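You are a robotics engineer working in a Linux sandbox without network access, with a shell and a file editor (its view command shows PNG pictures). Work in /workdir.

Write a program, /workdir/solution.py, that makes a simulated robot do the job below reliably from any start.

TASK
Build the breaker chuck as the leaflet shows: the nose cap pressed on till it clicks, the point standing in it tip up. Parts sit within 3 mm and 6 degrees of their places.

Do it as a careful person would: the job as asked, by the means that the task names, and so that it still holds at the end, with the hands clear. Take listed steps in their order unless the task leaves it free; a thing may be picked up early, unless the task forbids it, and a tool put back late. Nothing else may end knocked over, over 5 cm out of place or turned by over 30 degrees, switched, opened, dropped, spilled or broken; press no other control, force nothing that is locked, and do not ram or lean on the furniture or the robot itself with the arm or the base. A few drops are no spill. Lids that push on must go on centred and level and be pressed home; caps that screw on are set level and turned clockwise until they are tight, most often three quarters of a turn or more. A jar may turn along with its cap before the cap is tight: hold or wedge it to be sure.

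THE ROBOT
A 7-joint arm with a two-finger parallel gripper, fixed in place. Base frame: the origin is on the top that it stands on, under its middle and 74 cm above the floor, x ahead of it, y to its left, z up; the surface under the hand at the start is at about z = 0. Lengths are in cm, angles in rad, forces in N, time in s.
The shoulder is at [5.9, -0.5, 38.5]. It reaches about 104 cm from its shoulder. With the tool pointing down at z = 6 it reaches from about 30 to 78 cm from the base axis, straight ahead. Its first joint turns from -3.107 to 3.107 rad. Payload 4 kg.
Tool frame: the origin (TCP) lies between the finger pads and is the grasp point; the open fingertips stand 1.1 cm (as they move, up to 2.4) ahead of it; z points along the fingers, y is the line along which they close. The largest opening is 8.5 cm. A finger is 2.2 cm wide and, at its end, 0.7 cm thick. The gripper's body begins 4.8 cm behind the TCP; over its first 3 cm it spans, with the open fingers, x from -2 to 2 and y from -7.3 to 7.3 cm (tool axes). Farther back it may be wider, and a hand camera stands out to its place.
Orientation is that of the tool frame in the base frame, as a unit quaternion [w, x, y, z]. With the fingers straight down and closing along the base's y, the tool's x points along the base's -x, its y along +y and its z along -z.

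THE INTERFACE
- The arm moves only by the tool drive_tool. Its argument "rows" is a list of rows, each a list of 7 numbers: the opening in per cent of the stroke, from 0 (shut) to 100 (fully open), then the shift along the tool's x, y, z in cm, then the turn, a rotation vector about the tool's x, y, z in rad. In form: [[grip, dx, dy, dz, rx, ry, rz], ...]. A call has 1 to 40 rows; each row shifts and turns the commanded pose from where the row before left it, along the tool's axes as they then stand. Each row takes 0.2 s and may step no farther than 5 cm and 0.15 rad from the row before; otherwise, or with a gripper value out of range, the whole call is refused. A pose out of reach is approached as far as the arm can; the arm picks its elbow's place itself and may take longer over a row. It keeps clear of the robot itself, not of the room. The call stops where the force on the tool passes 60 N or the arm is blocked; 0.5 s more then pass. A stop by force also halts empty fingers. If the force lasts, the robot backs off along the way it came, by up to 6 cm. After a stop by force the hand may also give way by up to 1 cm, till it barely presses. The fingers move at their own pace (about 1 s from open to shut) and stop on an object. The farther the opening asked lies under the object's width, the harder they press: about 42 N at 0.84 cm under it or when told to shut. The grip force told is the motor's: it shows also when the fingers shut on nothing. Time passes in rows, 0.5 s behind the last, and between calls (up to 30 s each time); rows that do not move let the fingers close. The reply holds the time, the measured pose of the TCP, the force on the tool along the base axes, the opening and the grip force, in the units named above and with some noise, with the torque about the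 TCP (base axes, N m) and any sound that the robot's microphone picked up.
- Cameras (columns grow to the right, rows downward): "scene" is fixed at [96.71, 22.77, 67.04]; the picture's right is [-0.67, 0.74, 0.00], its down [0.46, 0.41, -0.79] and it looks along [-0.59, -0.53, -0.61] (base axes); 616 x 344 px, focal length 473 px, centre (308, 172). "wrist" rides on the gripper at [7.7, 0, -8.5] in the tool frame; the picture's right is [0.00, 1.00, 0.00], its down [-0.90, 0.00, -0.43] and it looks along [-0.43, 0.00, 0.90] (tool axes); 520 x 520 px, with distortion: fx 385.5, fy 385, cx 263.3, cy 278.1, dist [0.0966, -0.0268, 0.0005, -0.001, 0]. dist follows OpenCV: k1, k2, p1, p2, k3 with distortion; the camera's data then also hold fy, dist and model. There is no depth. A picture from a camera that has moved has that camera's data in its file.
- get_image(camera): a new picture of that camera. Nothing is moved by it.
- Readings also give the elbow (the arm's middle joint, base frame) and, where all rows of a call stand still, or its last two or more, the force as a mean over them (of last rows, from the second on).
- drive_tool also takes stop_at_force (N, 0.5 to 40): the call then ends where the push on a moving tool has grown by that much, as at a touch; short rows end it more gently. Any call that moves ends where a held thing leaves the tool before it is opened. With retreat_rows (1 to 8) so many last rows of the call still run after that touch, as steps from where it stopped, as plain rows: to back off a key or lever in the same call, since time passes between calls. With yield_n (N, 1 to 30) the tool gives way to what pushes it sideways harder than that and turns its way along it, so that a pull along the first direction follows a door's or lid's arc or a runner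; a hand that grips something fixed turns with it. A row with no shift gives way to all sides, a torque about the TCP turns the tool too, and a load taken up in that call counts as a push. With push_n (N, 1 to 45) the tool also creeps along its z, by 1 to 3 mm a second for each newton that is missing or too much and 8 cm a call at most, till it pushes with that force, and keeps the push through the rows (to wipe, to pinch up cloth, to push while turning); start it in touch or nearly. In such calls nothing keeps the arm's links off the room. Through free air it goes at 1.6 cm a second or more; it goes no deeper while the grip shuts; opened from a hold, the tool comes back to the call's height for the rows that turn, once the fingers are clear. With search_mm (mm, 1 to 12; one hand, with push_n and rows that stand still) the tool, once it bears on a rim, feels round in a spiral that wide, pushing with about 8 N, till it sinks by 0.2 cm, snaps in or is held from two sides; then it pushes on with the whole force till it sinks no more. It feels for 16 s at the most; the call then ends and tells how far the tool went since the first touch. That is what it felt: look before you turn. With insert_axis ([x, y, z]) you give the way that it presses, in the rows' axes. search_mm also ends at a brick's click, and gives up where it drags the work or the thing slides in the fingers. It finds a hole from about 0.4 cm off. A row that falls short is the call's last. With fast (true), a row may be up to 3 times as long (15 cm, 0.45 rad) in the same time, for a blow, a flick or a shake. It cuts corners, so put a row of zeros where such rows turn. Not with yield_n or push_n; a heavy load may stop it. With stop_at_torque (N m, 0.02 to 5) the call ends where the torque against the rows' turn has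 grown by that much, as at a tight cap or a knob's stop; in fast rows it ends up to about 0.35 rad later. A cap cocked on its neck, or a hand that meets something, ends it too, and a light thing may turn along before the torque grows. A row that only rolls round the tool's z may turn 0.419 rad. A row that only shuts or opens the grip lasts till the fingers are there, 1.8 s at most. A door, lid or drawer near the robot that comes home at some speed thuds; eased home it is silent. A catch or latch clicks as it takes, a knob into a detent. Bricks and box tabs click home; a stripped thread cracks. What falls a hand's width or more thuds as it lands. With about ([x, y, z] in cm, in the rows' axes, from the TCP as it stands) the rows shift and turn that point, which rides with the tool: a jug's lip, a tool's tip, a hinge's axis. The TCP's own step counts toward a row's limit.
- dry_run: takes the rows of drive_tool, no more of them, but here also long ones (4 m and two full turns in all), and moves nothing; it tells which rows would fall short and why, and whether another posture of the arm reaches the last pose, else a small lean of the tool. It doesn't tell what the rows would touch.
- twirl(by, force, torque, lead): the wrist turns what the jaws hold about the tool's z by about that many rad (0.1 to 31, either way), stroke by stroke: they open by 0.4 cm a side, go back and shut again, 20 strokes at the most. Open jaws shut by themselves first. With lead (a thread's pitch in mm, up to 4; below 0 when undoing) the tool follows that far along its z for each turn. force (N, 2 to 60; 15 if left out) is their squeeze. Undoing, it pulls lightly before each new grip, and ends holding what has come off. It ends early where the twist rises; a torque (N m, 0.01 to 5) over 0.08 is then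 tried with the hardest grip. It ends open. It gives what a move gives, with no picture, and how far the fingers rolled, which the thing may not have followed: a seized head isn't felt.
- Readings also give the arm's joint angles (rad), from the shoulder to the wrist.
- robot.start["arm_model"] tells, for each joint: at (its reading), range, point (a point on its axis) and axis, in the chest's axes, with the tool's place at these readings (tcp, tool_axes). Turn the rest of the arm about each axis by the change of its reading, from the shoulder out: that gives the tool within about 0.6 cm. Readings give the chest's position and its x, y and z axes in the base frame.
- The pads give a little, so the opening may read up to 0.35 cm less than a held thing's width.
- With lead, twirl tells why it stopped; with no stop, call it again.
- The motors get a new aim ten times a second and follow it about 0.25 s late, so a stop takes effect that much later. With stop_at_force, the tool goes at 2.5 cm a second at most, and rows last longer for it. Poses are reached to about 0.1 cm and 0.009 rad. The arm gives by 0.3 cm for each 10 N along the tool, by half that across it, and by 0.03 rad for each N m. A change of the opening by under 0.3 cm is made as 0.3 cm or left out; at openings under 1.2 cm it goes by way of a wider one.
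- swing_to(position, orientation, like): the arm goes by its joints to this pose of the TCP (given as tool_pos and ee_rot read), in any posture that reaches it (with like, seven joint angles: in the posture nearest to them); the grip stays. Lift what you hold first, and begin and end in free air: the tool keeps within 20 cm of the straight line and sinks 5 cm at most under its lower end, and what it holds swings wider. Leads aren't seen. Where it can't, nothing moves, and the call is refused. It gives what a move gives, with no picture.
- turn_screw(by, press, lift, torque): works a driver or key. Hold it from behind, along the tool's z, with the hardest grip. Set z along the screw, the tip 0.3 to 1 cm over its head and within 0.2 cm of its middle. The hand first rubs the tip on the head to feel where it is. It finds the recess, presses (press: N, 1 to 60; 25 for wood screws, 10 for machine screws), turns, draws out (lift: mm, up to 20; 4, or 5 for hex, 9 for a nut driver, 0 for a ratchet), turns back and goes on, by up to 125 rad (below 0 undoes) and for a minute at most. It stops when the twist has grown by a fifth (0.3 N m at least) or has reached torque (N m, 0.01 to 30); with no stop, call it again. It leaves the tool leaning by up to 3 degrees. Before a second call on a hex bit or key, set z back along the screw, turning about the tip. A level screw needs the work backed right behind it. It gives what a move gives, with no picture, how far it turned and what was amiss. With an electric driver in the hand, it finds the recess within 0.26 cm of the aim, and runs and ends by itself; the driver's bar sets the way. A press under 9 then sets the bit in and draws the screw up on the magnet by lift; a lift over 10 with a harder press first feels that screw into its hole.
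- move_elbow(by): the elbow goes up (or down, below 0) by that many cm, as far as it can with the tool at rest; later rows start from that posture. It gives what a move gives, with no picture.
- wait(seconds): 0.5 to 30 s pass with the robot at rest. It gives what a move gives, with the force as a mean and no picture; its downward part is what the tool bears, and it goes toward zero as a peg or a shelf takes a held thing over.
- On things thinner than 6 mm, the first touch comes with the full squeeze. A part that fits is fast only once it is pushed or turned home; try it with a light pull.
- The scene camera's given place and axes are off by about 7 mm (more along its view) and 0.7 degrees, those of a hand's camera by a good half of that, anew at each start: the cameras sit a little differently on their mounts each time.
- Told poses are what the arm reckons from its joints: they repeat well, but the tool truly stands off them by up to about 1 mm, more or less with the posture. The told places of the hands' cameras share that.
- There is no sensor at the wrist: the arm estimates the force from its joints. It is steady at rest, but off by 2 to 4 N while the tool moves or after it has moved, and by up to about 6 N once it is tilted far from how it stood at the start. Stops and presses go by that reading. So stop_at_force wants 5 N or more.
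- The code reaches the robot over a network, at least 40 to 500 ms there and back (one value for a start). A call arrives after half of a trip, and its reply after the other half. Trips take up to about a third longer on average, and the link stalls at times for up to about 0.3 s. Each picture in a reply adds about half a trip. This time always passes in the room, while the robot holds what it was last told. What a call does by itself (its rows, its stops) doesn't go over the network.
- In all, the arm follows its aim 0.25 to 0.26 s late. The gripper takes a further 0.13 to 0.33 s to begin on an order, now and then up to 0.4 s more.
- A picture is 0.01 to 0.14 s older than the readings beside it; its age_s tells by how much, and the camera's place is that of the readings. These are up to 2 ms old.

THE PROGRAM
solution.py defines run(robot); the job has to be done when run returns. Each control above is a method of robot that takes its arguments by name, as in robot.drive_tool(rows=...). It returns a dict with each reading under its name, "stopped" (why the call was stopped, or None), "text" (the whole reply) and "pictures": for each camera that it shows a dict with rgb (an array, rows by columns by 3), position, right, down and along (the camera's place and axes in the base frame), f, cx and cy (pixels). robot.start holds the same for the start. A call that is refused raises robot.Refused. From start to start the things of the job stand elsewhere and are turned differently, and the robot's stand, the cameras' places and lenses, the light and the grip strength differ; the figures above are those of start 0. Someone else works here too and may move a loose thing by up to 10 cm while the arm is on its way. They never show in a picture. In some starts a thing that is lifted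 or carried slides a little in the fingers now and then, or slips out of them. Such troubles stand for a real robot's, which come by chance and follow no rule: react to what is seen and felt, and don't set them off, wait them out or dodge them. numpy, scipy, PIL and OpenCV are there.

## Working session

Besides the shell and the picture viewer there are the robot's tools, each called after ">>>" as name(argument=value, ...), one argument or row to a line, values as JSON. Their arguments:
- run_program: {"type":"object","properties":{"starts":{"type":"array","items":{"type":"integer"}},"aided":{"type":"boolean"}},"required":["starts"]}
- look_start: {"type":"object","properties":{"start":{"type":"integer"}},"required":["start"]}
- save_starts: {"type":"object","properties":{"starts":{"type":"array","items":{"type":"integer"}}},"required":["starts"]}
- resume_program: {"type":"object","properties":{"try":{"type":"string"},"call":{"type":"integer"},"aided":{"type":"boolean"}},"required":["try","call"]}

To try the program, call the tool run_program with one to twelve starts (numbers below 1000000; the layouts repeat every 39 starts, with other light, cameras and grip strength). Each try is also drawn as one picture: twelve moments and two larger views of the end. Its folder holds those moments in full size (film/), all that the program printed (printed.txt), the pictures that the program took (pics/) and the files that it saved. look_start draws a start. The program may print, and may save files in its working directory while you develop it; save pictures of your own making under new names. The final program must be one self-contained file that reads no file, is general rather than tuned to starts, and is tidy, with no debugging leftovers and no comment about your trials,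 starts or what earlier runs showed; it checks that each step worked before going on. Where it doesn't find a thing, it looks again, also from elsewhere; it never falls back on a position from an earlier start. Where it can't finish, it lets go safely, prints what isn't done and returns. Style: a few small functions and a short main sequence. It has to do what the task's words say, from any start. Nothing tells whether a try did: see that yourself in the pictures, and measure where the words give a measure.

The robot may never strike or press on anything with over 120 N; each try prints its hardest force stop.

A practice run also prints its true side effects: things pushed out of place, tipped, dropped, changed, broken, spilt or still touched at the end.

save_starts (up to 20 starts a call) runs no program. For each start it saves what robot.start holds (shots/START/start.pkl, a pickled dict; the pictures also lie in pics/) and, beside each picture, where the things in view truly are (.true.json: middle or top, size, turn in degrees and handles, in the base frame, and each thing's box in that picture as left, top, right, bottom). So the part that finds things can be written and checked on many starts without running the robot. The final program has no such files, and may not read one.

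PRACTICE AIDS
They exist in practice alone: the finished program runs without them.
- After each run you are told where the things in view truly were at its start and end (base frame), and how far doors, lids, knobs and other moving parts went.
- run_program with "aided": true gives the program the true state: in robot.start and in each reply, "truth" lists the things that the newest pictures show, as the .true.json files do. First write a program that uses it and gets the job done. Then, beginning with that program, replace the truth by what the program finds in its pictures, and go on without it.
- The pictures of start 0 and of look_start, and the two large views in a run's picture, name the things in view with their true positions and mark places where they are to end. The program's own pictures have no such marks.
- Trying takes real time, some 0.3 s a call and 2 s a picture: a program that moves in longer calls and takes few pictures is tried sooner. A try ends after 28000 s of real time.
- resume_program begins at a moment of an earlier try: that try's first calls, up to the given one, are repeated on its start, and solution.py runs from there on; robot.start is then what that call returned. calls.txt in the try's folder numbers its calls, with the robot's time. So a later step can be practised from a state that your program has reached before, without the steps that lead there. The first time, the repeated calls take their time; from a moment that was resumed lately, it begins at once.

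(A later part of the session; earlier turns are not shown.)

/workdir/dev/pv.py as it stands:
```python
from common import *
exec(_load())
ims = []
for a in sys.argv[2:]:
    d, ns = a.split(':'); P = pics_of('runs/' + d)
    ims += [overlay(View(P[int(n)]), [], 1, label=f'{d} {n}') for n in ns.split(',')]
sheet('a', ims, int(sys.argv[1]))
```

>>> run_program(
  starts=[63,65,66,67,69,70,73,77,39,41,42,43],
)

```text
start 63: the program ran to its end; ended at 449 s after 242 calls; force stops 0; side effects: none; picture: runs/022_start63/film.png
truly, at the start (base frame, cm): locking roller middle [35.3, 35.6, 3.4], turned 9.0 degrees; locking roller middle [39.5, 36.3, 3.4], turned 9.0 degrees; locking ring middle [47.7, 17.9, 1.1], turned 7.0 degrees; coil spring middle [42.6, 46.9, 1.2], turned -12.0 degrees; buffer ring middle [77.3, 34.1, 0.6], turned -73.0 degrees; grip sleeve middle [67.5, 42.0, 2.0], turned -15.0 degrees; short breaker point middle [30.8, 34.9, 8.4], turned 9.0 degrees; rubber nose cap middle [25.2, 28.9, 0.9], turned -56.0 degrees; chuck leaflet middle [57.2, 66.2, 13.3], turned 12.0 degrees
truly, at the end (base frame, cm): locking ring middle [54.5, 34.7, 4.7], turned -14.0 degrees; grip sleeve middle [54.5, 34.6, 7.7], turned -6.0 degrees; short breaker point middle [54.5, 34.6, 14.0], turned 39.0 degrees; rubber nose cap middle [54.5, 34.6, 10.7], turned -92.0 degrees
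The chuck is built.
calls 242 cpu 30

start 65: the program ran to its end; ended at 465 s after 227 calls; force stops 0; side effects: none; picture: runs/022_start65/film.png
truly, at the start (base frame, cm): locking roller middle [25.3, 20.6, 3.4], turned 9.0 degrees; locking roller middle [29.5, 21.3, 3.4], turned 9.0 degrees; locking ring middle [56.4, 11.2, 1.1], turned -153.0 degrees; coil spring middle [30.1, 28.6, 1.2], turned 111.0 degrees; buffer ring middle [38.1, 32.8, 0.6], turned 113.0 degrees; grip sleeve middle [60.7, 31.6, 2.0], turned -60.0 degrees; short breaker point middle [20.8, 19.9, 8.4], turned 9.0 degrees; rubber nose cap middle [22.2, 25.6, 0.9], turned 66.0 degrees; chuck leaflet middle [40.1, 50.8, 13.3], turned 8.0 degrees
truly, at the end (base frame, cm): locking ring middle [44.5, 19.7, 4.7], turned -84.0 degrees; grip sleeve middle [44.5, 19.7, 7.7], turned -156.0 degrees; short breaker point middle [44.5, 19.6, 14.0], turned -66.0 degrees; rubber nose cap middle [44.5, 19.6, 10.7], turned 30.0 degrees; chuck leaflet middle [40.1, 50.8, 13.3], turned 8.0 degrees
[173] SETBACK the fingers can't get at the nose cap 
The chuck is built.
calls 227 cpu 28

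start 66: the program ran to its end; ended at 397 s after 223 calls; force stops 0; side effects: none; picture: runs/022_start66/film.png
truly, at the start (base frame, cm): locking roller middle [25.3, 20.6, 3.4], turned 9.0 degrees; locking roller middle [29.5, 21.3, 3.4], turned 9.0 degrees; locking ring middle [39.6, 30.1, 1.1], turned -88.0 degrees; coil spring middle [58.5, 10.1, 1.2], turned 57.0 degrees; buffer ring middle [29.3, 27.8, 0.6], turned 89.0 degrees; grip sleeve middle [69.1, 34.9, 2.0], turned 98.0 degrees; short breaker point middle [20.8, 19.9, 8.4], turned 9.0 degrees; rubber nose cap middle [41.7, 1.7, 0.9], turned -50.0 degrees; chuck leaflet middle [35.3, 44.9, 13.3], turned -1.0 degrees
truly, at the end (base frame, cm): locking ring middle [44.5, 19.7, 4.7], turned -109.0 degrees; grip sleeve middle [44.4, 19.6, 7.7], turned 32.0 degrees; short breaker point middle [44.5, 19.6, 14.0], turned -67.0 degrees; rubber nose cap middle [44.5, 19.6, 10.7], turned -42.0 degrees; chuck leaflet middle [35.3, 44.9, 13.3], turned -1.0 degrees
The chuck is built.
calls 223 cpu 29

start 67: the program ran to its end; ended at 408 s after 225 calls; force stops 0; side effects: none; picture: runs/022_start67/film.png
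truly, at the start (base frame, cm): locking roller middle [40.3, 25.6, 3.4], turned 9.0 degrees; locking roller middle [44.5, 26.3, 3.4], turned 9.0 degrees; locking ring middle [75.1, 20.3, 1.1], turned 33.0 degrees; coil spring middle [82.1, 28.6, 1.2], turned -71.0 degrees; buffer ring middle [50.4, 31.0, 0.6], turned -108.0 degrees; grip sleeve middle [77.2, 38.5, 2.0], turned -139.0 degrees; short breaker point middle [35.8, 24.9, 8.4], turned 9.0 degrees; rubber nose cap middle [33.1, 33.2, 0.9], turned 130.0 degrees; chuck leaflet middle [49.3, 54.5, 13.3], turned 12.0 degrees
truly, at the end (base frame, cm): locking ring middle [59.6, 24.6, 4.7], turned 42.0 degrees; grip sleeve middle [59.6, 24.6, 7.7], turned -71.0 degrees; short breaker point middle [59.5, 24.6, 14.0], turned 69.0 degrees; rubber nose cap middle [59.5, 24.6, 10.7], turned 139.0 degrees
The chuck is built.
calls 225 cpu 27

start 69: the program ran to its end; ended at 452 s after 238 calls; force stops 0; side effects: none; picture: runs/022_start69/film.png
truly, at the start (base frame, cm): locking roller middle [35.3, 35.6, 3.4], turned 9.0 degrees; locking roller middle [39.5, 36.3, 3.4], turned 9.0 degrees; locking ring middle [70.1, 41.6, 1.1], turned -43.0 degrees; coil spring middle [45.5, 43.2, 1.2], turned -45.0 degrees; buffer ring middle [61.4, 44.6, 0.6], turned 26.0 degrees; grip sleeve middle [62.2, 22.8, 2.0], turned -170.0 degrees; short breaker point middle [30.8, 34.9, 8.4], turned 9.0 degrees; rubber nose cap middle [53.0, 22.6, 0.9], turned 42.0 degrees; circuit board middle [-10.4, 38.5, 0.7], turned 12.0 degrees; battery cover middle [-10.7, 27.3, 2.1], turned 9.0 degrees
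truly, at the end (base frame, cm): locking ring middle [54.5, 34.6, 4.7], turned -43.0 degrees; grip sleeve middle [54.6, 34.6, 7.7], turned -160.0 degrees; short breaker point middle [54.5, 34.6, 14.0], turned 39.0 degrees; rubber nose cap middle [54.5, 34.6, 10.7], turned 96.0 degrees
The chuck is built.
calls 238 cpu 29

start 70: the program ran to its end; ended at 419 s after 227 calls; force stops 0; side effects: none; picture: runs/022_start70/film.png
truly, at the start (base frame, cm): locking roller middle [63.8, 34.7, 3.4], turned -126.0 degrees; locking roller middle [61.4, 31.3, 3.4], turned -126.0 degrees; locking ring middle [39.6, -0.4, 1.1], turned -12.0 degrees; coil spring middle [53.0, 4.4, 1.2], turned 76.0 degrees; buffer ring middle [40.3, 15.0, 0.6], turned 162.0 degrees; grip sleeve middle [63.8, 24.1, 2.0], turned 125.0 degrees; short breaker point middle [66.5, 38.4, 8.4], turned -126.0 degrees; rubber nose cap middle [75.6, 37.6, 0.9], turned 116.0 degrees; chuck leaflet middle [75.1, 4.3, 13.3], turned -129.0 degrees
truly, at the end (base frame, cm): locking ring middle [49.5, 21.8, 4.7], turned 28.0 degrees; grip sleeve middle [49.5, 21.8, 7.7], turned 135.0 degrees; short breaker point middle [49.6, 21.8, 14.0], turned -126.0 degrees; rubber nose cap middle [49.6, 21.8, 10.7], turned 110.0 degrees
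The chuck is built.
calls 227 cpu 28

start 73: the program ran to its end; ended at 462 s after 220 calls; force stops 0; side effects: none; picture: runs/022_start73/film.png
truly, at the start (base frame, cm): locking roller middle [30.3, 25.6, 3.4], turned 9.0 degrees; locking roller middle [34.5, 26.3, 3.4], turned 9.0 degrees; locking ring middle [40.6, 37.1, 1.1], turned 58.0 degrees; coil spring middle [61.5, 21.8, 1.2], turned 48.0 degrees; buffer ring middle [61.5, 34.3, 0.6], turned 158.0 degrees; grip sleeve middle [72.2, 33.4, 2.0], turned 31.0 degrees; short breaker point middle [25.8, 24.9, 8.4], turned 9.0 degrees; rubber nose cap middle [37.9, 18.8, 0.9], turned 35.0 degrees; chuck leaflet middle [44.1, 53.5, 13.3], turned 0.0 degrees
truly, at the end (base frame, cm): locking ring middle [49.5, 24.7, 4.7], turned 22.0 degrees; grip sleeve middle [49.4, 24.6, 7.7], turned 24.0 degrees; short breaker point middle [49.5, 24.6, 14.0], turned -81.0 degrees; rubber nose cap middle [49.5, 24.6, 10.7], turned -16.0 degrees
The chuck is built.
calls 220 cpu 28

start 77: the program ran to its end; ended at 547 s after 272 calls; force stops 0; side effects: none; picture: runs/022_start77/film.png
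truly, at the start (base frame, cm): locking roller middle [25.3, 20.6, 3.4], turned 9.0 degrees; locking roller middle [29.5, 21.3, 3.4], turned 9.0 degrees; locking ring middle [57.8, 32.4, 1.1], turned -147.0 degrees; coil spring middle [62.6, 11.9, 1.2], turned -53.0 degrees; buffer ring middle [68.0, 25.2, 0.6], turned 66.0 degrees; grip sleeve middle [45.8, 32.4, 2.0], turned -22.0 degrees; short breaker point middle [20.8, 19.9, 8.4], turned 9.0 degrees; rubber nose cap middle [35.8, 32.0, 0.9], turned -108.0 degrees
truly, at the end (base frame, cm): locking ring middle [44.6, 19.5, 4.7], turned 131.0 degrees; coil spring middle [44.5, 19.7, 6.9], turned 46.0 degrees; buffer ring middle [44.5, 19.6, 8.7], turned 48.0 degrees; grip sleeve middle [61.5, 7.1, 2.7], turned 72.0 degrees; short breaker point middle [20.8, 19.9, 8.4], turned 9.0 degrees; rubber nose cap middle [35.8, 32.0, 0.9], turned -108.0 degrees
[152] SETBACK the grip sleeve slipped in the fingers 
[166] SETBACK the grip sleeve slipped in the fingers 
[192] SETBACK the grip sleeve slipped in the fingers 
[220] SETBACK the grip sleeve can't be pinned down 
[245] SETBACK the grip sleeve can't be pinned down 
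[270] SETBACK the grip sleeve can't be pinned down 
Stopped: the grip sleeve can't be pinned down. Not done: grip sleeve, nose cap, point.
calls 272 cpu 46

start 39: the program ran to its end; ended at 729 s after 283 calls; force stops 0; side effects: none; picture: runs/022_start39/film.png
truly, at the start (base frame, cm): locking roller middle [69.7, -20.6, 3.4], turned -171.0 degrees; locking roller middle [65.5, -21.3, 3.4], turned -171.0 degrees; locking ring middle [48.7, -32.3, 1.1], turned -19.0 degrees; coil spring middle [18.8, -28.6, 1.2], turned -153.0 degrees; buffer ring middle [28.8, -37.9, 0.6], turned -36.0 degrees; grip sleeve middle [27.1, -14.5, 2.0], turned -75.0 degrees; short breaker point middle [74.2, -19.9, 8.4], turned -171.0 degrees; rubber nose cap middle [29.3, -28.2, 0.9], turned -6.0 degrees
truly, at the end (base frame, cm): locking ring middle [50.4, -19.7, 4.7], turned -55.0 degrees; coil spring middle [42.0, -18.0, 1.8], turned 32.0 degrees; buffer ring middle [28.8, -37.9, 0.6], turned -36.0 degrees; grip sleeve middle [27.1, -14.5, 2.0], turned -75.0 degrees; short breaker point middle [74.2, -19.9, 8.4], turned -171.0 degrees; rubber nose cap middle [29.3, -28.2, 0.9], turned -6.0 degrees
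[88] SETBACK the locking ring slipped in the fingers 
[132] SETBACK the coil spring slipped in the fingers 
[157] REFUSED [-0.36 -0.16  0.    2.15  0.16  1.12 -1.4 ] [-1.2  -0.18  0.    2.17  0.07  0.72 -0.16]
[164] SETBACK the fingers can't get at the coil spring 
[189] REFUSED [-0.35 -0.16  0.02  2.15  0.16  1.12 -1.4 ] [-1.2  -0.18  0.    2.17  0.07  0.72 -0.16]
[191] SETBACK the fingers can't get at the coil spring 
[214] REFUSED [-0.41 -0.16 -0.03  2.16  0.16  1.11 -1.38] [-1.2  -0.18  0.    2.17  0.07  0.72 -0.16]
[221] SETBACK the fingers can't get at the coil spring 
[242] REFUSED [-0.37 -0.16  0.    2.16  0.16  1.12 -1.39] [-1.2  -0.18  0.    2.17  0.07  0.72 -0.16]
[254] SETBACK the fingers can't get at the coil spring 
[278] SETBACK the fingers can't get at the coil spring 
Stopped: the fingers can't get at the coil spring. Not done: coil spring, buffer ring, grip sleeve, nose cap, point.
calls 279 cpu 198

start 41: the program ran to its end; ended at 434 s after 239 calls; force stops 0; side effects: none; picture: runs/022_start41/film.png
truly, at the start (base frame, cm): locking ring middle [53.7, 42.7, 1.1], turned 55.0 degrees; coil spring middle [41.1, 47.7, 1.2], turned -110.0 degrees; buffer ring middle [31.3, 18.8, 0.6], turned 144.0 degrees; grip sleeve middle [57.9, 23.2, 2.0], turned 80.0 degrees; short breaker point middle [20.8, 34.9, 8.4], turned 9.0 degrees; rubber nose cap middle [63.2, 36.8, 0.9], turned 131.0 degrees; chuck leaflet middle [46.9, 63.7, 13.3], turned -5.0 degrees
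truly, at the end (base frame, cm): locking ring middle [44.5, 34.7, 4.7], turned 49.0 degrees; grip sleeve middle [44.5, 34.6, 7.7], turned 104.0 degrees; short breaker point middle [44.5, 34.6, 14.0], turned 39.0 degrees; rubber nose cap middle [44.5, 34.6, 10.7], turned 125.0 degrees
The chuck is built.
calls 239 cpu 30

start 42: the program ran to its end; ended at 423 s after 235 calls; force stops 0; side effects: none; picture: runs/022_start42/film.png
truly, at the start (base frame, cm): locking roller middle [35.3, 35.6, 3.4], turned 9.0 degrees; locking roller middle [39.5, 36.3, 3.4], turned 9.0 degrees; locking ring middle [67.3, 34.9, 1.1], turned -68.0 degrees; coil spring middle [76.5, 33.4, 1.2], turned -7.0 degrees; buffer ring middle [58.1, 45.3, 0.6], turned 127.0 degrees; grip sleeve middle [82.7, 45.4, 2.0], turned -116.0 degrees; short breaker point middle [30.8, 34.9, 8.4], turned 9.0 degrees; rubber nose cap middle [23.9, 38.4, 0.9], turned 180.0 degrees; chuck leaflet middle [43.4, 63.3, 13.3], turned 2.0 degrees
truly, at the end (base frame, cm): locking ring middle [54.5, 34.7, 4.7], turned -63.0 degrees; grip sleeve middle [54.6, 34.5, 7.7], turned -2.0 degrees; short breaker point middle [54.5, 34.6, 14.0], turned 39.0 degrees; rubber nose cap middle [54.5, 34.6, 10.7], turned -126.0 degrees
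[75] SETBACK the locking ring isn't between the fingers 
The chuck is built.
calls 235 cpu 32

start 43: the program ran to its end; ended at 413 s after 204 calls; force stops 0; side effects: none; picture: runs/022_start43/film.png
truly, at the start (base frame, cm): locking roller middle [36.0, 7.3, 3.4], turned -36.0 degrees; locking roller middle [39.4, 4.8, 3.4], turned -36.0 degrees; locking ring middle [77.2, -26.2, 1.1], turned 35.0 degrees; coil spring middle [63.9, -4.3, 1.2], turned 151.0 degrees; buffer ring middle [39.7, -19.9, 0.6], turned 159.0 degrees; grip sleeve middle [54.5, 5.1, 2.0], turned 127.0 degrees; short breaker point middle [32.3, 10.0, 8.4], turned -36.0 degrees; rubber nose cap middle [33.4, -2.8, 0.9], turned 5.0 degrees; chuck leaflet middle [69.2, 16.1, 13.3], turned -42.0 degrees
truly, at the end (base frame, cm): locking ring middle [77.2, -26.2, 1.1], turned 35.0 degrees; coil spring middle [63.9, -4.3, 1.2], turned 151.0 degrees; buffer ring middle [39.7, -19.9, 0.6], turned 159.0 degrees; grip sleeve middle [54.5, 5.1, 2.0], turned 127.0 degrees; short breaker point middle [32.3, 10.0, 8.4], turned -36.0 degrees; rubber nose cap middle [33.4, -2.8, 0.9], turned 5.0 degrees
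[46] REFUSED [-0.48 -0.16  0.08  2.12 -0.12  1.24  1.38] [-1.17 -0.21  0.    2.13 -0.04  0.96  0.14]
[53] SETBACK the first locking roller is nowhere to be seen 
[78] REFUSED [-0.47 -0.16  0.09  2.12 -0.12  1.24  1.38] [-1.17 -0.21  0.    2.13 -0.04  0.96  0.14]
[85] SETBACK the fingers can't get at the first locking roller 
[106] REFUSED [-0.52 -0.16  0.05  2.12 -0.12  1.24  1.38] [-1.17 -0.21  0.    2.13 -0.04  0.96  0.14]
[113] SETBACK the fingers can't get at the first locking roller 
[134] REFUSED [-0.52 -0.16  0.04  2.12 -0.12  1.24  1.38] [-1.17 -0.21  0.    2.13 -0.04  0.96  0.14]
[141] SETBACK the fingers can't get at the first locking roller 
[162] REFUSED [-0.49 -0.15  0.07  2.12 -0.12  1.24  1.38] [-1.17 -0.21  0.    2.13 -0.04  0.96  0.14]
[169] SETBACK the fingers can't get at the first locking roller 
[190] REFUSED [-0.52 -0.15  0.04  2.12 -0.12  1.24  1.38] [-1.17 -0.21  0.    2.13 -0.04  0.96  0.14]
[197] SETBACK the fingers can't get at the first locking roller 
Stopped: the fingers can't get at the first locking roller. Not done: first locking roller, second locking roller, locking ring, coil spring, buffer ring, grip sleeve, nose cap, point.
calls 198 cpu 49
```

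```bash
cd /workdir && echo ==43; head -90 runs/022_start43/log.txt | cut -c1-190
```

```text
==43
[0] spot spindle 0.49 [49.95 -3.71  0.  ] 0.0
[0] spot rack 0.74 [36.88 11.64 -0.  ] 0.0
[0] spot leaflet 0.82 [70.86 20.28  0.  ] 0.0
[0] spot buffer ring 0.77 [ 40.44 -16.68   0.  ] 0.0
[0] spot grip sleeve 0.69 [55.7   8.96  0.  ] 0.0
[0] spot coil spring 0.55 [65.08 -0.58  0.  ] 0.0
[0] spot locking ring 0.81 [ 78.4  -23.75  -0.  ] 0.0
[0] spot nose cap 0.77 [34.15  1.15  0.  ] 0.0
[1] look [49.95 -3.71  0.  ] [ 0. 25.  1.] 0.12
[1] travel [47.01 -3.71 44.07] cost 0.0 lifts 0.0 0.0 2 q [-0.14 -0.05  0.    1.89 -0.08  0.87  0.17]
[4] refresh spindle 0.8 [48.84 -6.26 -0.  ] [-1.11 -2.55 -0.  ] 0
[4] refresh buffer ring 0.59 [ 39.84 -18.87  -0.  ] [-0.6  -2.19 -0.  ] 0
[4] refresh grip sleeve 0.77 [54.37  5.58  0.  ] [-1.33 -3.38 -0.  ] 0
[4] spot coil spring 0.88 [63.58 -3.55 -0.  ] 0.0
[4] refresh locking ring 0.83 [ 76.56 -24.95  -0.  ] [-1.84 -1.19 -0.  ] 0
[4] refresh nose cap 0.91 [33.69 -2.13  0.  ] [-0.46 -3.29  0.  ] 0
[4] look [36.88 11.64  6.  ] [45.  5.  1.] 0.1
[4] travel [41.39 16.14 32.49] cost 0.0 lifts 0.0 0.0 1 q [ 0.4   0.23  0.    1.89 -0.04  0.95  0.41]
[6] rack ends [0.13 0.  ] 0.31
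[6] look [36.88 11.64  6.  ] [90. -5.  1.] 0.18
[6] travel [36.88 22.51 30.98] cost 0.0 lifts 0.0 0.0 1 q [0.68 0.32 0.   1.81 0.08 1.07 0.85]
[8] rack ends [0.   0.07] 0.26
[8] look [36.88 11.64  6.  ] [15.  5.  1.] 0.07
[8] travel [43.04 13.28 32.49] cost 0.0 lifts 0.0 0.0 1 q [ 0.35  0.23  0.    1.88  0.01  0.95 -0.09]
[10] rack ends [0.18 0.  ] 0.29
[10] look [48.84 -6.26  4.  ] [-15.  15.   1.] 0.28
[10] travel [48.7  -6.22 21.36] cost 0.0 lifts 0.0 0.0 1 q [-0.12  0.42  0.    2.11  0.1   0.36 -0.23]
[12] calib [48.83 -6.34 -0.76] -36.13 0.8
[12] look [48.84 -6.26  4.  ] [-105.   -5.    1.] 0.22
[12] travel [ 47.73 -10.39  17.77] cost 0.0 lifts 0.0 0.0 1 q [-0.31  0.6   0.    1.88 -0.14  0.68 -1.41]
[14] calib [49.39 -7.   -0.2 ] -35.87 0.63
[14] look [48.84 -6.26  4.  ] [-15. -15.   1.] 0.08
[14] travel [53.34 -7.47 14.54] cost 0.0 lifts 0.0 0.0 2 q [-0.17  0.88  0.    1.42 -0.03  1.11 -0.07]
[17] calib [48.51 -6.32 -0.3 ] -36.23 0.65
[17] look [48.84 -6.26  4.  ] [90. -5.  1.] 0.22
[17] travel [48.84 -1.98 17.77] cost 0.0 lifts 0.0 0.0 2 q [0.01 0.59 0.   1.89 0.14 0.67 1.45]
[20] calib [48.16 -7.53 -0.69] -36.27 0.77
[20] mount [ 0.41 -0.2  -0.58] [-0.31  0.43 -0.05] spindle [48.79 -7.01] -35.89 rms px 0.84
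[20] pockets [2.67 2.3 ]
[20] plan first locking roller [41.56  9.18  2.  ] lean 0.0 cost 3.23 tilt 15.0 yaw -36.04
[21] travel [42.53  8.47 13.9 ] cost 0.0 lifts 0.0 0.0 2 q [ 0.08  0.7   0.    1.9  -0.25  0.76 -0.51]
[24] rack [38.11 11.1  -0.  ] 0.29 part -0.03
[24] look [42.37  8.58  0.  ] [15. 15.  1.] 0.25
[25] travel [44.34  9.11 29.16] cost 0.0 lifts 0.0 0.0 1 q [ 0.22  0.19  0.    2.11 -0.02  0.59  0.05]
[27] refresh coil spring 0.9 [63.58 -4.15 -0.  ] [-0.  -0.6 -0. ] 0
[27] refresh buffer ring 0.86 [ 39.69 -19.75  -0.  ] [-0.15 -0.87 -0.  ] 0
[27] refresh grip sleeve 0.78 [54.3   5.07  0.  ] [-0.07 -0.51  0.  ] 0
[27] refresh nose cap 0.93 [33.51 -2.8   0.  ] [-0.19 -0.67 -0.  ] 0
[27] spot first locking roller 0.35 [29.45 10.82  0.6 ] 90.0
[27] look [62.79 -7.01  0.  ] [ 0. 25.  1.] 0.13
[27] travel [59.81 -7.01 39.07] cost 0.0 lifts 0.0 0.0 1 q [-0.17  0.29  0.    1.66 -0.11  0.76  0.23]
[29] refresh locking ring 0.81 [ 77.02 -25.99  -0.  ] [ 0.46 -1.04  0.  ] 0
[29] refresh coil spring 0.96 [63.87 -4.37 -0.  ] [ 0.29 -0.22  0.  ] 0
[29] refresh buffer ring 0.95 [ 39.79 -19.89  -0.  ] [ 0.1  -0.15  0.  ] 0
[29] refresh grip sleeve 0.73 [54.54  4.91  0.  ] [ 0.24 -0.17 -0.  ] 0
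[29] spot first locking roller 0.28 [38.13  2.5   0.6 ] 90.0
[30] spot first locking roller 0.27 [ 96.45 -42.88   0.6 ] 90.0
[30] look [41.79  5.11  0.  ] [15. 15.  1.] 0.25
[30] travel [45.51  6.11 38.99] cost 0.0 lifts 0.0 0.0 1 q [ 0.12  0.07  0.    1.88 -0.04  0.94  0.16]
[32] refresh coil spring 0.93 [63.57 -4.2  -0.  ] [-0.3   0.17  0.  ] 0
[32] refresh buffer ring 0.92 [ 39.63 -19.82  -0.  ] [-0.16  0.07 -0.  ] 0
[32] refresh grip sleeve 0.78 [54.24  5.02  0.  ] [-0.3   0.12  0.  ] 0
[32] refresh nose cap 0.93 [33.39 -2.87  0.  ] [-0.12 -0.07  0.  ] 0
[32] spot first locking roller 0.36 [29.57 11.16  0.6 ] 90.0
[32] look [ 41.79 -19.14   0.  ] [-30.  25.   1.] 0.11
[32] travel [ 39.21 -17.65  39.07] cost 0.0 lifts 0.0 0.0 1 q [-0.48 -0.09  0.    2.1   0.03  0.7  -0.07]
[34] refresh coil spring 0.88 [63.61 -4.5  -0.  ] [ 0.04 -0.29  0.  ] 0
[34] refresh buffer ring 0.97 [ 39.65 -20.     0.  ] [ 0.02 -0.18  0.  ] 0
[34] refresh grip sleeve 0.74 [54.31  4.75 -0.  ] [ 0.06 -0.28 -0.  ] 0
[34] refresh nose cap 0.85 [33.47 -3.    0.  ] [ 0.08 -0.13  0.  ] 0
[34] spot first locking roller 0.38 [29.81  8.47  0.6 ] 90.0
[34] look [84.79 -7.01  0.  ] [ 0. 25.  1.] 0.11
[34] travel [81.81 -7.01 39.07] cost 0.0 lifts 0.0 0.0 2 q [-0.11  0.85  0.    0.69 -0.05  1.17  0.12]
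[37] refresh coil spring 0.8 [64.03 -4.36 -0.  ] [0.42 0.14 0.  ] 0
[37] spot first locking roller 0.38 [90.69  8.28  0.6 ] 90.0
[37] look [71.24 21.13  0.  ] [15. 25.  1.] 0.11
[37] travel [68.36 20.36 39.07] cost 0.0 lifts 0.0 0.0 1 q [ 0.33  0.55  0.    1.25  0.03  0.9  -0.08]
[39] refresh grip sleeve 0.7 [54.57  5.1   0.  ] [0.26 0.35 0.  ] 0
[39] spot first locking roller 0.34 [69.84  3.68  0.  ] 0.0
[40] spot first locking roller 0.26 [ 96.83 -42.36   0.6 ] 90.0
[40] look [40.78 28.08  0.  ] [45. 25.  1.] 0.13
[40] travel [38.67 25.98 39.07] cost 0.0 lifts 0.0 0.0 1 q [ 0.62  0.01  0.    2.   -0.11  0.7   0.24]
[42] refresh grip sleeve 0.68 [54.32  5.23  0.  ] [-0.25  0.13 -0.  ] 0
[42] refresh nose cap 0.88 [33.44 -2.7  -0.  ] [-0.03  0.3  -0.  ] 0
[42] spot first locking roller 0.25 [30.76  7.63  0.6 ] 90.0
[42] look [16.35  8.61  0.  ] [150.  25.   1.] 0.43
[42] travel [18.93  7.12 39.07] cost 0.0 lifts 0.0 0.0 2 q [ 0.02 -0.1   0.    2.11 -0.22  1.52  2.65]
[45] refresh nose cap 0.93 [33.08 -2.7   0.  ] [-0.36 -0.    0.  ] 0
[45] spot first locking roller 0.31 [41.1   1.88  0.6 ] 90.0
[45] look [ 16.35 -22.63   0.  ] [-60.  15.   1.] 0.3
```

```bash
cd /workdir && echo ==77; awk -F'[][]' '$2>=140 && $2<=222' runs/022_start77/log.txt | grep -v refresh | cut -c1-190; echo ==39;  awk -F'[][]' '$2>=122 && $2<=166' runs/022_start39/log.txt | grep -v refresh | cut -c1-190
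```

```text
==77
[140] travel [41.49 30.74 22.45] cost 0.0 lifts 0.0 0.0 1 q [0.93 0.75 0.   1.46 0.36 1.24 0.73]
[142] 
[142] check buffer ring 0.81 [0.54]
[142] plan grip sleeve [45.85 31.95  0.  ] lean 0.0 cost 0.95 tilt 12.0 yaw 90.0
[143] travel [45.85 31.75 12.03] cost 0.0 lifts 0.0 0.0 1 q [ 0.56  0.78  0.    1.77 -0.37  0.51  1.32]
[145] close grip sleeve 0.68 [45.78 32.34 -0.  ] 0.0
[145] plan grip sleeve [45.78 32.34 -0.  ] lean 0.0 cost 0.54 tilt 12.0 yaw 90.0
[149] between [ 0.03 -0.01  0.14] 0.69 
[150] gripped 5.32 27.2 off [-0.04  0.05 -0.  ]
[152] STOP stopped in row 3: the held thing left the tool; the commanded pose is now the measured one
[152] SETBACK the grip sleeve slipped in the fingers 
[153] in hand [ 0.02  0.01 -1.45] 0.01 [0.02 0.1  0.11] w 4.33 0.0  SLID
[154] plan grip sleeve [45.78 32.34 -0.  ] lean 0.0 cost 0.58 tilt 12.0 yaw 90.0
[155] travel [45.78 32.14 12.03] cost 0.0 lifts 0.0 0.0 1 q [ 0.57  0.78  0.    1.76 -0.37  0.51  1.31]
[157] close grip sleeve 0.67 [45.79 32.28 -0.  ] 0.0
[157] plan grip sleeve [45.79 32.28 -0.  ] lean 0.0 cost 0.53 tilt 12.0 yaw 90.0
[161] between [-0.04  0.08  0.14] 0.69 
[162] gripped 5.32 27.4 off [-0.   -0.02  0.04]
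[165] in hand [0.01 0.02 0.01] -0.06 [0.77 0.77 0.76] w 5.32 27.8  
[165] travel [44.44 19.4  19.12] cost 0.25 lifts 0.0 0.15 2 q [ 0.33  0.53  0.    1.98 -0.36  0.57  1.43]
[166] HEARD thud
[166] STOP the held thing left the tool; the commanded pose is now the measured one
[166] SETBACK the grip sleeve slipped in the fingers 
[167] in hand [ 0.    0.03 -0.  ] -0.11 [0.08 0.08 0.13] w 4.33 0.0  
[167] look [45.69 24.06  0.  ] [30. 25.  1.] 0.23
[168] travel [43.04 22.53 29.07] cost 0.0 lifts 0.0 0.0 2 q [ 0.55  0.2   0.    2.17  0.04  0.33 -0.06]
[171] spot grip sleeve 0.56 [45.91 33.36  4.  ] 180.0
[171] look [58.48 19.59  0.  ] [15. 25.  1.] 0.12
[171] travel [55.61 18.82 39.07] cost 0.0 lifts 0.0 0.0 1 q [ 0.39  0.26  0.    1.7   0.08  0.75 -0.18]
[173] spot grip sleeve 0.51 [46.   33.55  4.  ] 180.0
[174] spot grip sleeve 0.62 [44.28 33.96  4.  ] 180.0
[174] plan grip sleeve [44.28 33.96  4.  ] lean 180.0 cost 38.84 tilt 120.0 yaw 0.0
[175] travel [43.46 33.96 11.77] cost 0.0 lifts 0.0 0.0 2 q [ 1.26  1.07  0.    2.11 -1.24 -1.06 -0.05]
[178] close grip sleeve 0.62 [45.95 33.39  4.  ] 180.0
[178] plan grip sleeve [45.95 33.39  4.  ] lean 180.0 cost 38.54 tilt 120.0 yaw -0.0
[178] travel [45.13 33.39 11.77] cost 0.0 lifts 0.0 0.0 1 q [ 1.21  1.07  0.    2.11 -1.19 -1.06 -0.04]
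[180] close grip sleeve 0.56 [45.98 33.41  4.  ] 180.0
[180] plan grip sleeve [45.98 33.41  4.  ] lean 180.0 cost 38.52 tilt 120.0 yaw -0.0
[184] between [-0.04  0.12  0.03] 0.79 
[185] gripped 5.36 26.7 off [-0.07 -0.03  0.06]
[188] in hand [-0.02  0.03  0.03] 0.52 [0.89 0.89 0.86] w 5.36 27.7  
[188] set down [59.65  4.91  2.67] 90.0 20.04
[188] travel [59.47  4.98  9.47] cost 1.17 lifts 0.5 0.15 5 q [ 0.01  1.29  0.    0.74 -0.14  1.63 -0.25]
[192] HEARD thud
[192] STOP the held thing left the tool; the commanded pose is now the measured one
[192] SETBACK the grip sleeve slipped in the fingers 
[193] in hand [ 0.02  0.01 -0.  ] 0.05 [0.03 0.04 0.07] w 4.33 0.0  
[193] look [64.09  8.01  0.  ] [15. 25.  1.] 0.14
[194] travel [61.13  7.22 29.07] cost 0.0 lifts 0.0 0.0 1 q [ 0.09  0.44  0.    1.8  -0.16  0.48  0.3 ]
[196] spot grip sleeve 0.66 [63.42  6.56  2.67] 90.0
[196] plan grip sleeve [63.42  6.56  2.67] lean 90.0 cost 1.91 tilt 36.0 yaw -18.13
[197] travel [59.53  7.83 11.23] cost 0.0 lifts 0.0 0.0 2 q [ 0.48  1.01  0.    2.2  -0.76 -0.99 -0.06]
[200] close grip sleeve 0.5 [59.91  7.67  2.68] 90.0
[200] plan grip sleeve [59.91  7.67  2.68] lean 90.0 cost 2.58 tilt 90.0 yaw -16.85
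[200] travel [62.68  6.83 11.62] cost 0.22 lifts 0.0 0.15 3 q [ 0.12  0.93  0.    1.37  0.    0.84 -0.41]
[204] close grip sleeve 0.69 [63.29  6.42  2.67] 90.0
[204] plan grip sleeve [63.29  6.42  2.67] lean 90.0 cost 2.02 tilt 36.0 yaw -18.78
[204] travel [59.41  7.74 11.23] cost 0.22 lifts 0.0 0.15 3 q [ 0.49  1.01  0.    2.19 -0.78 -0.99 -0.06]
[208] close grip sleeve 0.48 [59.91  7.6   2.68] 90.0
[208] plan grip sleeve [59.91  7.6   2.68] lean 90.0 cost 2.59 tilt 90.0 yaw -18.12
[208] travel [62.67  6.69 11.62] cost 0.22 lifts 0.0 0.15 3 q [ 0.12  0.93  0.    1.38  0.    0.84 -0.43]
[212] close grip sleeve 0.69 [63.31  6.43  2.67] 90.0
[212] plan grip sleeve [63.31  6.43  2.67] lean 90.0 cost 2.04 tilt 36.0 yaw -18.85
[212] travel [59.43  7.75 11.23] cost 0.22 lifts 0.0 0.15 3 q [ 0.49  1.01  0.    2.19 -0.78 -0.99 -0.05]
[216] close grip sleeve 0.5 [59.91  7.57  2.68] 90.0
[216] plan grip sleeve [59.91  7.57  2.68] lean 90.0 cost 2.59 tilt 90.0 yaw -18.1
[216] travel [62.66  6.66 11.62] cost 0.22 lifts 0.0 0.15 3 q [ 0.12  0.93  0.    1.38  0.    0.84 -0.43]
[220] close grip sleeve 0.69 [63.3   6.43  2.67] 90.0
[220] SETBACK the grip sleeve can't be pinned down 
[221] plan grip sleeve [63.3   6.43  2.67] lean 90.0 cost 2.06 tilt 36.0 yaw -18.76
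[221] travel [59.41  7.75 11.23] cost 0.22 lifts 0.0 0.15 3 q [ 0.49  1.01  0.    2.19 -0.78 -0.99 -0.06]
==39
[123] close coil spring 0.88 [ 18.91 -28.65  -0.  ] 0.0
[123] plan coil spring [ 18.91 -28.65  -0.  ] lean 0.0 cost 3.64 tilt 12.0 yaw 165.0
[127] between [-0.08 -0.02  0.12] 0.72 
[128] gripped 3.56 26.1 off [0.1  0.01 0.01]
[131] in hand [ 0.05 -0.01  0.01] -0.14 [0.69 0.67 0.67] w 3.56 26.5  
[131] travel [ 50.48 -19.39  18.08] cost 0.07 lifts 0.0 0.0 1 q [-0.28  0.66  0.    1.74  0.32  0.72 -1.64]
[132] HEARD thud
[132] STOP the held thing left the tool; the commanded pose is now the measured one
[132] SETBACK the coil spring slipped in the fingers 
[133] in hand [-0.05 -0.    0.  ] -0.01 [-0.02 -0.05  0.03] w 2.6 0.0  
[134] look [ 44.66 -23.83   0.  ] [-30.  15.   1.] 0.24
[135] travel [ 46.42 -24.85  29.16] cost 0.0 lifts 0.0 0.0 2 q [-0.56  0.35  0.    1.87 -0.01  0.66  0.05]
[138] spot coil spring 0.38 [ 43.86 -19.15   1.8 ] 90.0
[138] look [ 64.47 -19.6    0.  ] [-15.  25.   1.] 0.11
[138] travel [ 61.59 -18.83  39.07] cost 0.0 lifts 0.0 0.0 1 q [-0.35  0.39  0.    1.52 -0.05  0.8   0.11]
[140] spot coil spring 0.42 [ 43.46 -18.    -0.  ] 0.0
[141] spot coil spring 0.46 [ 43.07 -16.75  -0.  ] 0.0
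[141] look [43.47 -7.47  0.  ] [-15.  25.   1.] 0.19
[141] travel [40.59 -6.7  39.07] cost 0.0 lifts 0.0 0.0 1 q [-0.15 -0.15  0.    2.15  0.07  0.71 -0.15]
[143] spot coil spring 0.4 [ 44.7  -20.24   1.8 ] 90.0
[143] look [ 43.47 -31.72   0.  ] [-45.  25.   1.] 0.12
[143] travel [ 41.36 -29.62  39.07] cost 0.0 lifts 0.0 0.0 1 q [-0.67  0.11  0.    1.89  0.08  0.71 -0.17]
[145] spot coil spring 0.52 [ 28.47 -60.44   1.8 ] 90.0
[145] look [ 86.47 -19.6    0.  ] [-15.  35.   1.] 0.36
[145] travel [ 77.08 -17.08  37.96] cost 0.0 lifts 0.0 0.0 1 q [-0.23  0.64  0.    1.21  0.03  0.67 -0.05]
[147] spot coil spring 0.25 [ 57.42 -29.21   1.8 ] 90.0
[147] look [72.91  8.55  0.  ] [ 0. 25.  1.] 0.13
[147] travel [69.94  8.55 39.07] cost 0.0 lifts 0.0 0.0 1 q [ 0.16  0.53  0.    1.29  0.09  0.89 -0.21]
[149] spot coil spring 0.23 [71.19 23.75 -0.  ] 0.0
[150] spot coil spring 0.49 [34.1   7.74  1.8 ] 90.0
[150] look [42.46 15.5   0.  ] [30. 25.  1.] 0.16
[150] travel [39.88 14.01 39.07] cost 0.0 lifts 0.0 0.0 1 q [ 0.32 -0.11  0.    2.12 -0.13  0.72  0.29]
[152] spot coil spring 0.37 [22.37 12.91  1.8 ] 90.0
[152] look [18.03 -3.98  0.  ] [-120.   25.    1.] 0.44
[152] travel [19.52 -1.4  39.07] cost 0.0 lifts 0.0 0.0 3 q [ 0.46 -0.15  0.    2.14  0.24  1.52 -2.61]
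[156] spot coil spring 0.46 [ 41.37 -16.5    1.8 ] 90.0
[156] look [ 18.03 -35.22   0.  ] [-75.  25.   1.] 0.23
[156] travel [ 17.26 -32.34  39.07] cost 0.0 lifts 0.0 0.0 2 q [-1.2  -0.18  0.    2.17  0.07  0.72 -0.16]
[157] REFUSED [-0.36 -0.16  0.    2.15  0.16  1.12 -1.4 ] [-1.2  -0.18  0.    2.17  0.07  0.72 -0.16]
[159] spot coil spring 0.58 [ 42.21 -19.99   1.8 ] 90.0
[159] plan coil spring [ 42.21 -19.99   1.8 ] lean 90.0 cost 10.17 tilt 90.0 yaw 126.71
[160] travel [ 41.25 -18.7   11.01] cost 0.0 lifts 0.0 0.0 3 q [-0.49  0.7   0.    2.02  0.    0.42  2.7 ]
[164] close coil spring 0.54 [ 41.31 -17.     1.8 ] 90.0
[164] SETBACK the fingers can't get at the coil spring 
[165] look [ 41.25 -18.7    0.  ] [-30.  15.   1.] 0.24
[166] travel [ 43.01 -19.72  29.16] cost 0.0 lifts 0.0 0.0 3 q [-0.48  0.24  0.    2.03  0.02  0.61 -0.05]
```

```bash
cd /workdir && python dev/pv.py 3 022_start43:6,10,24 022_start39:138,159,164; cp view/a.png view/b.png; python dev/pv.py 3 022_start77:171,178,196,200,204,208
```

```text
(no output)
```

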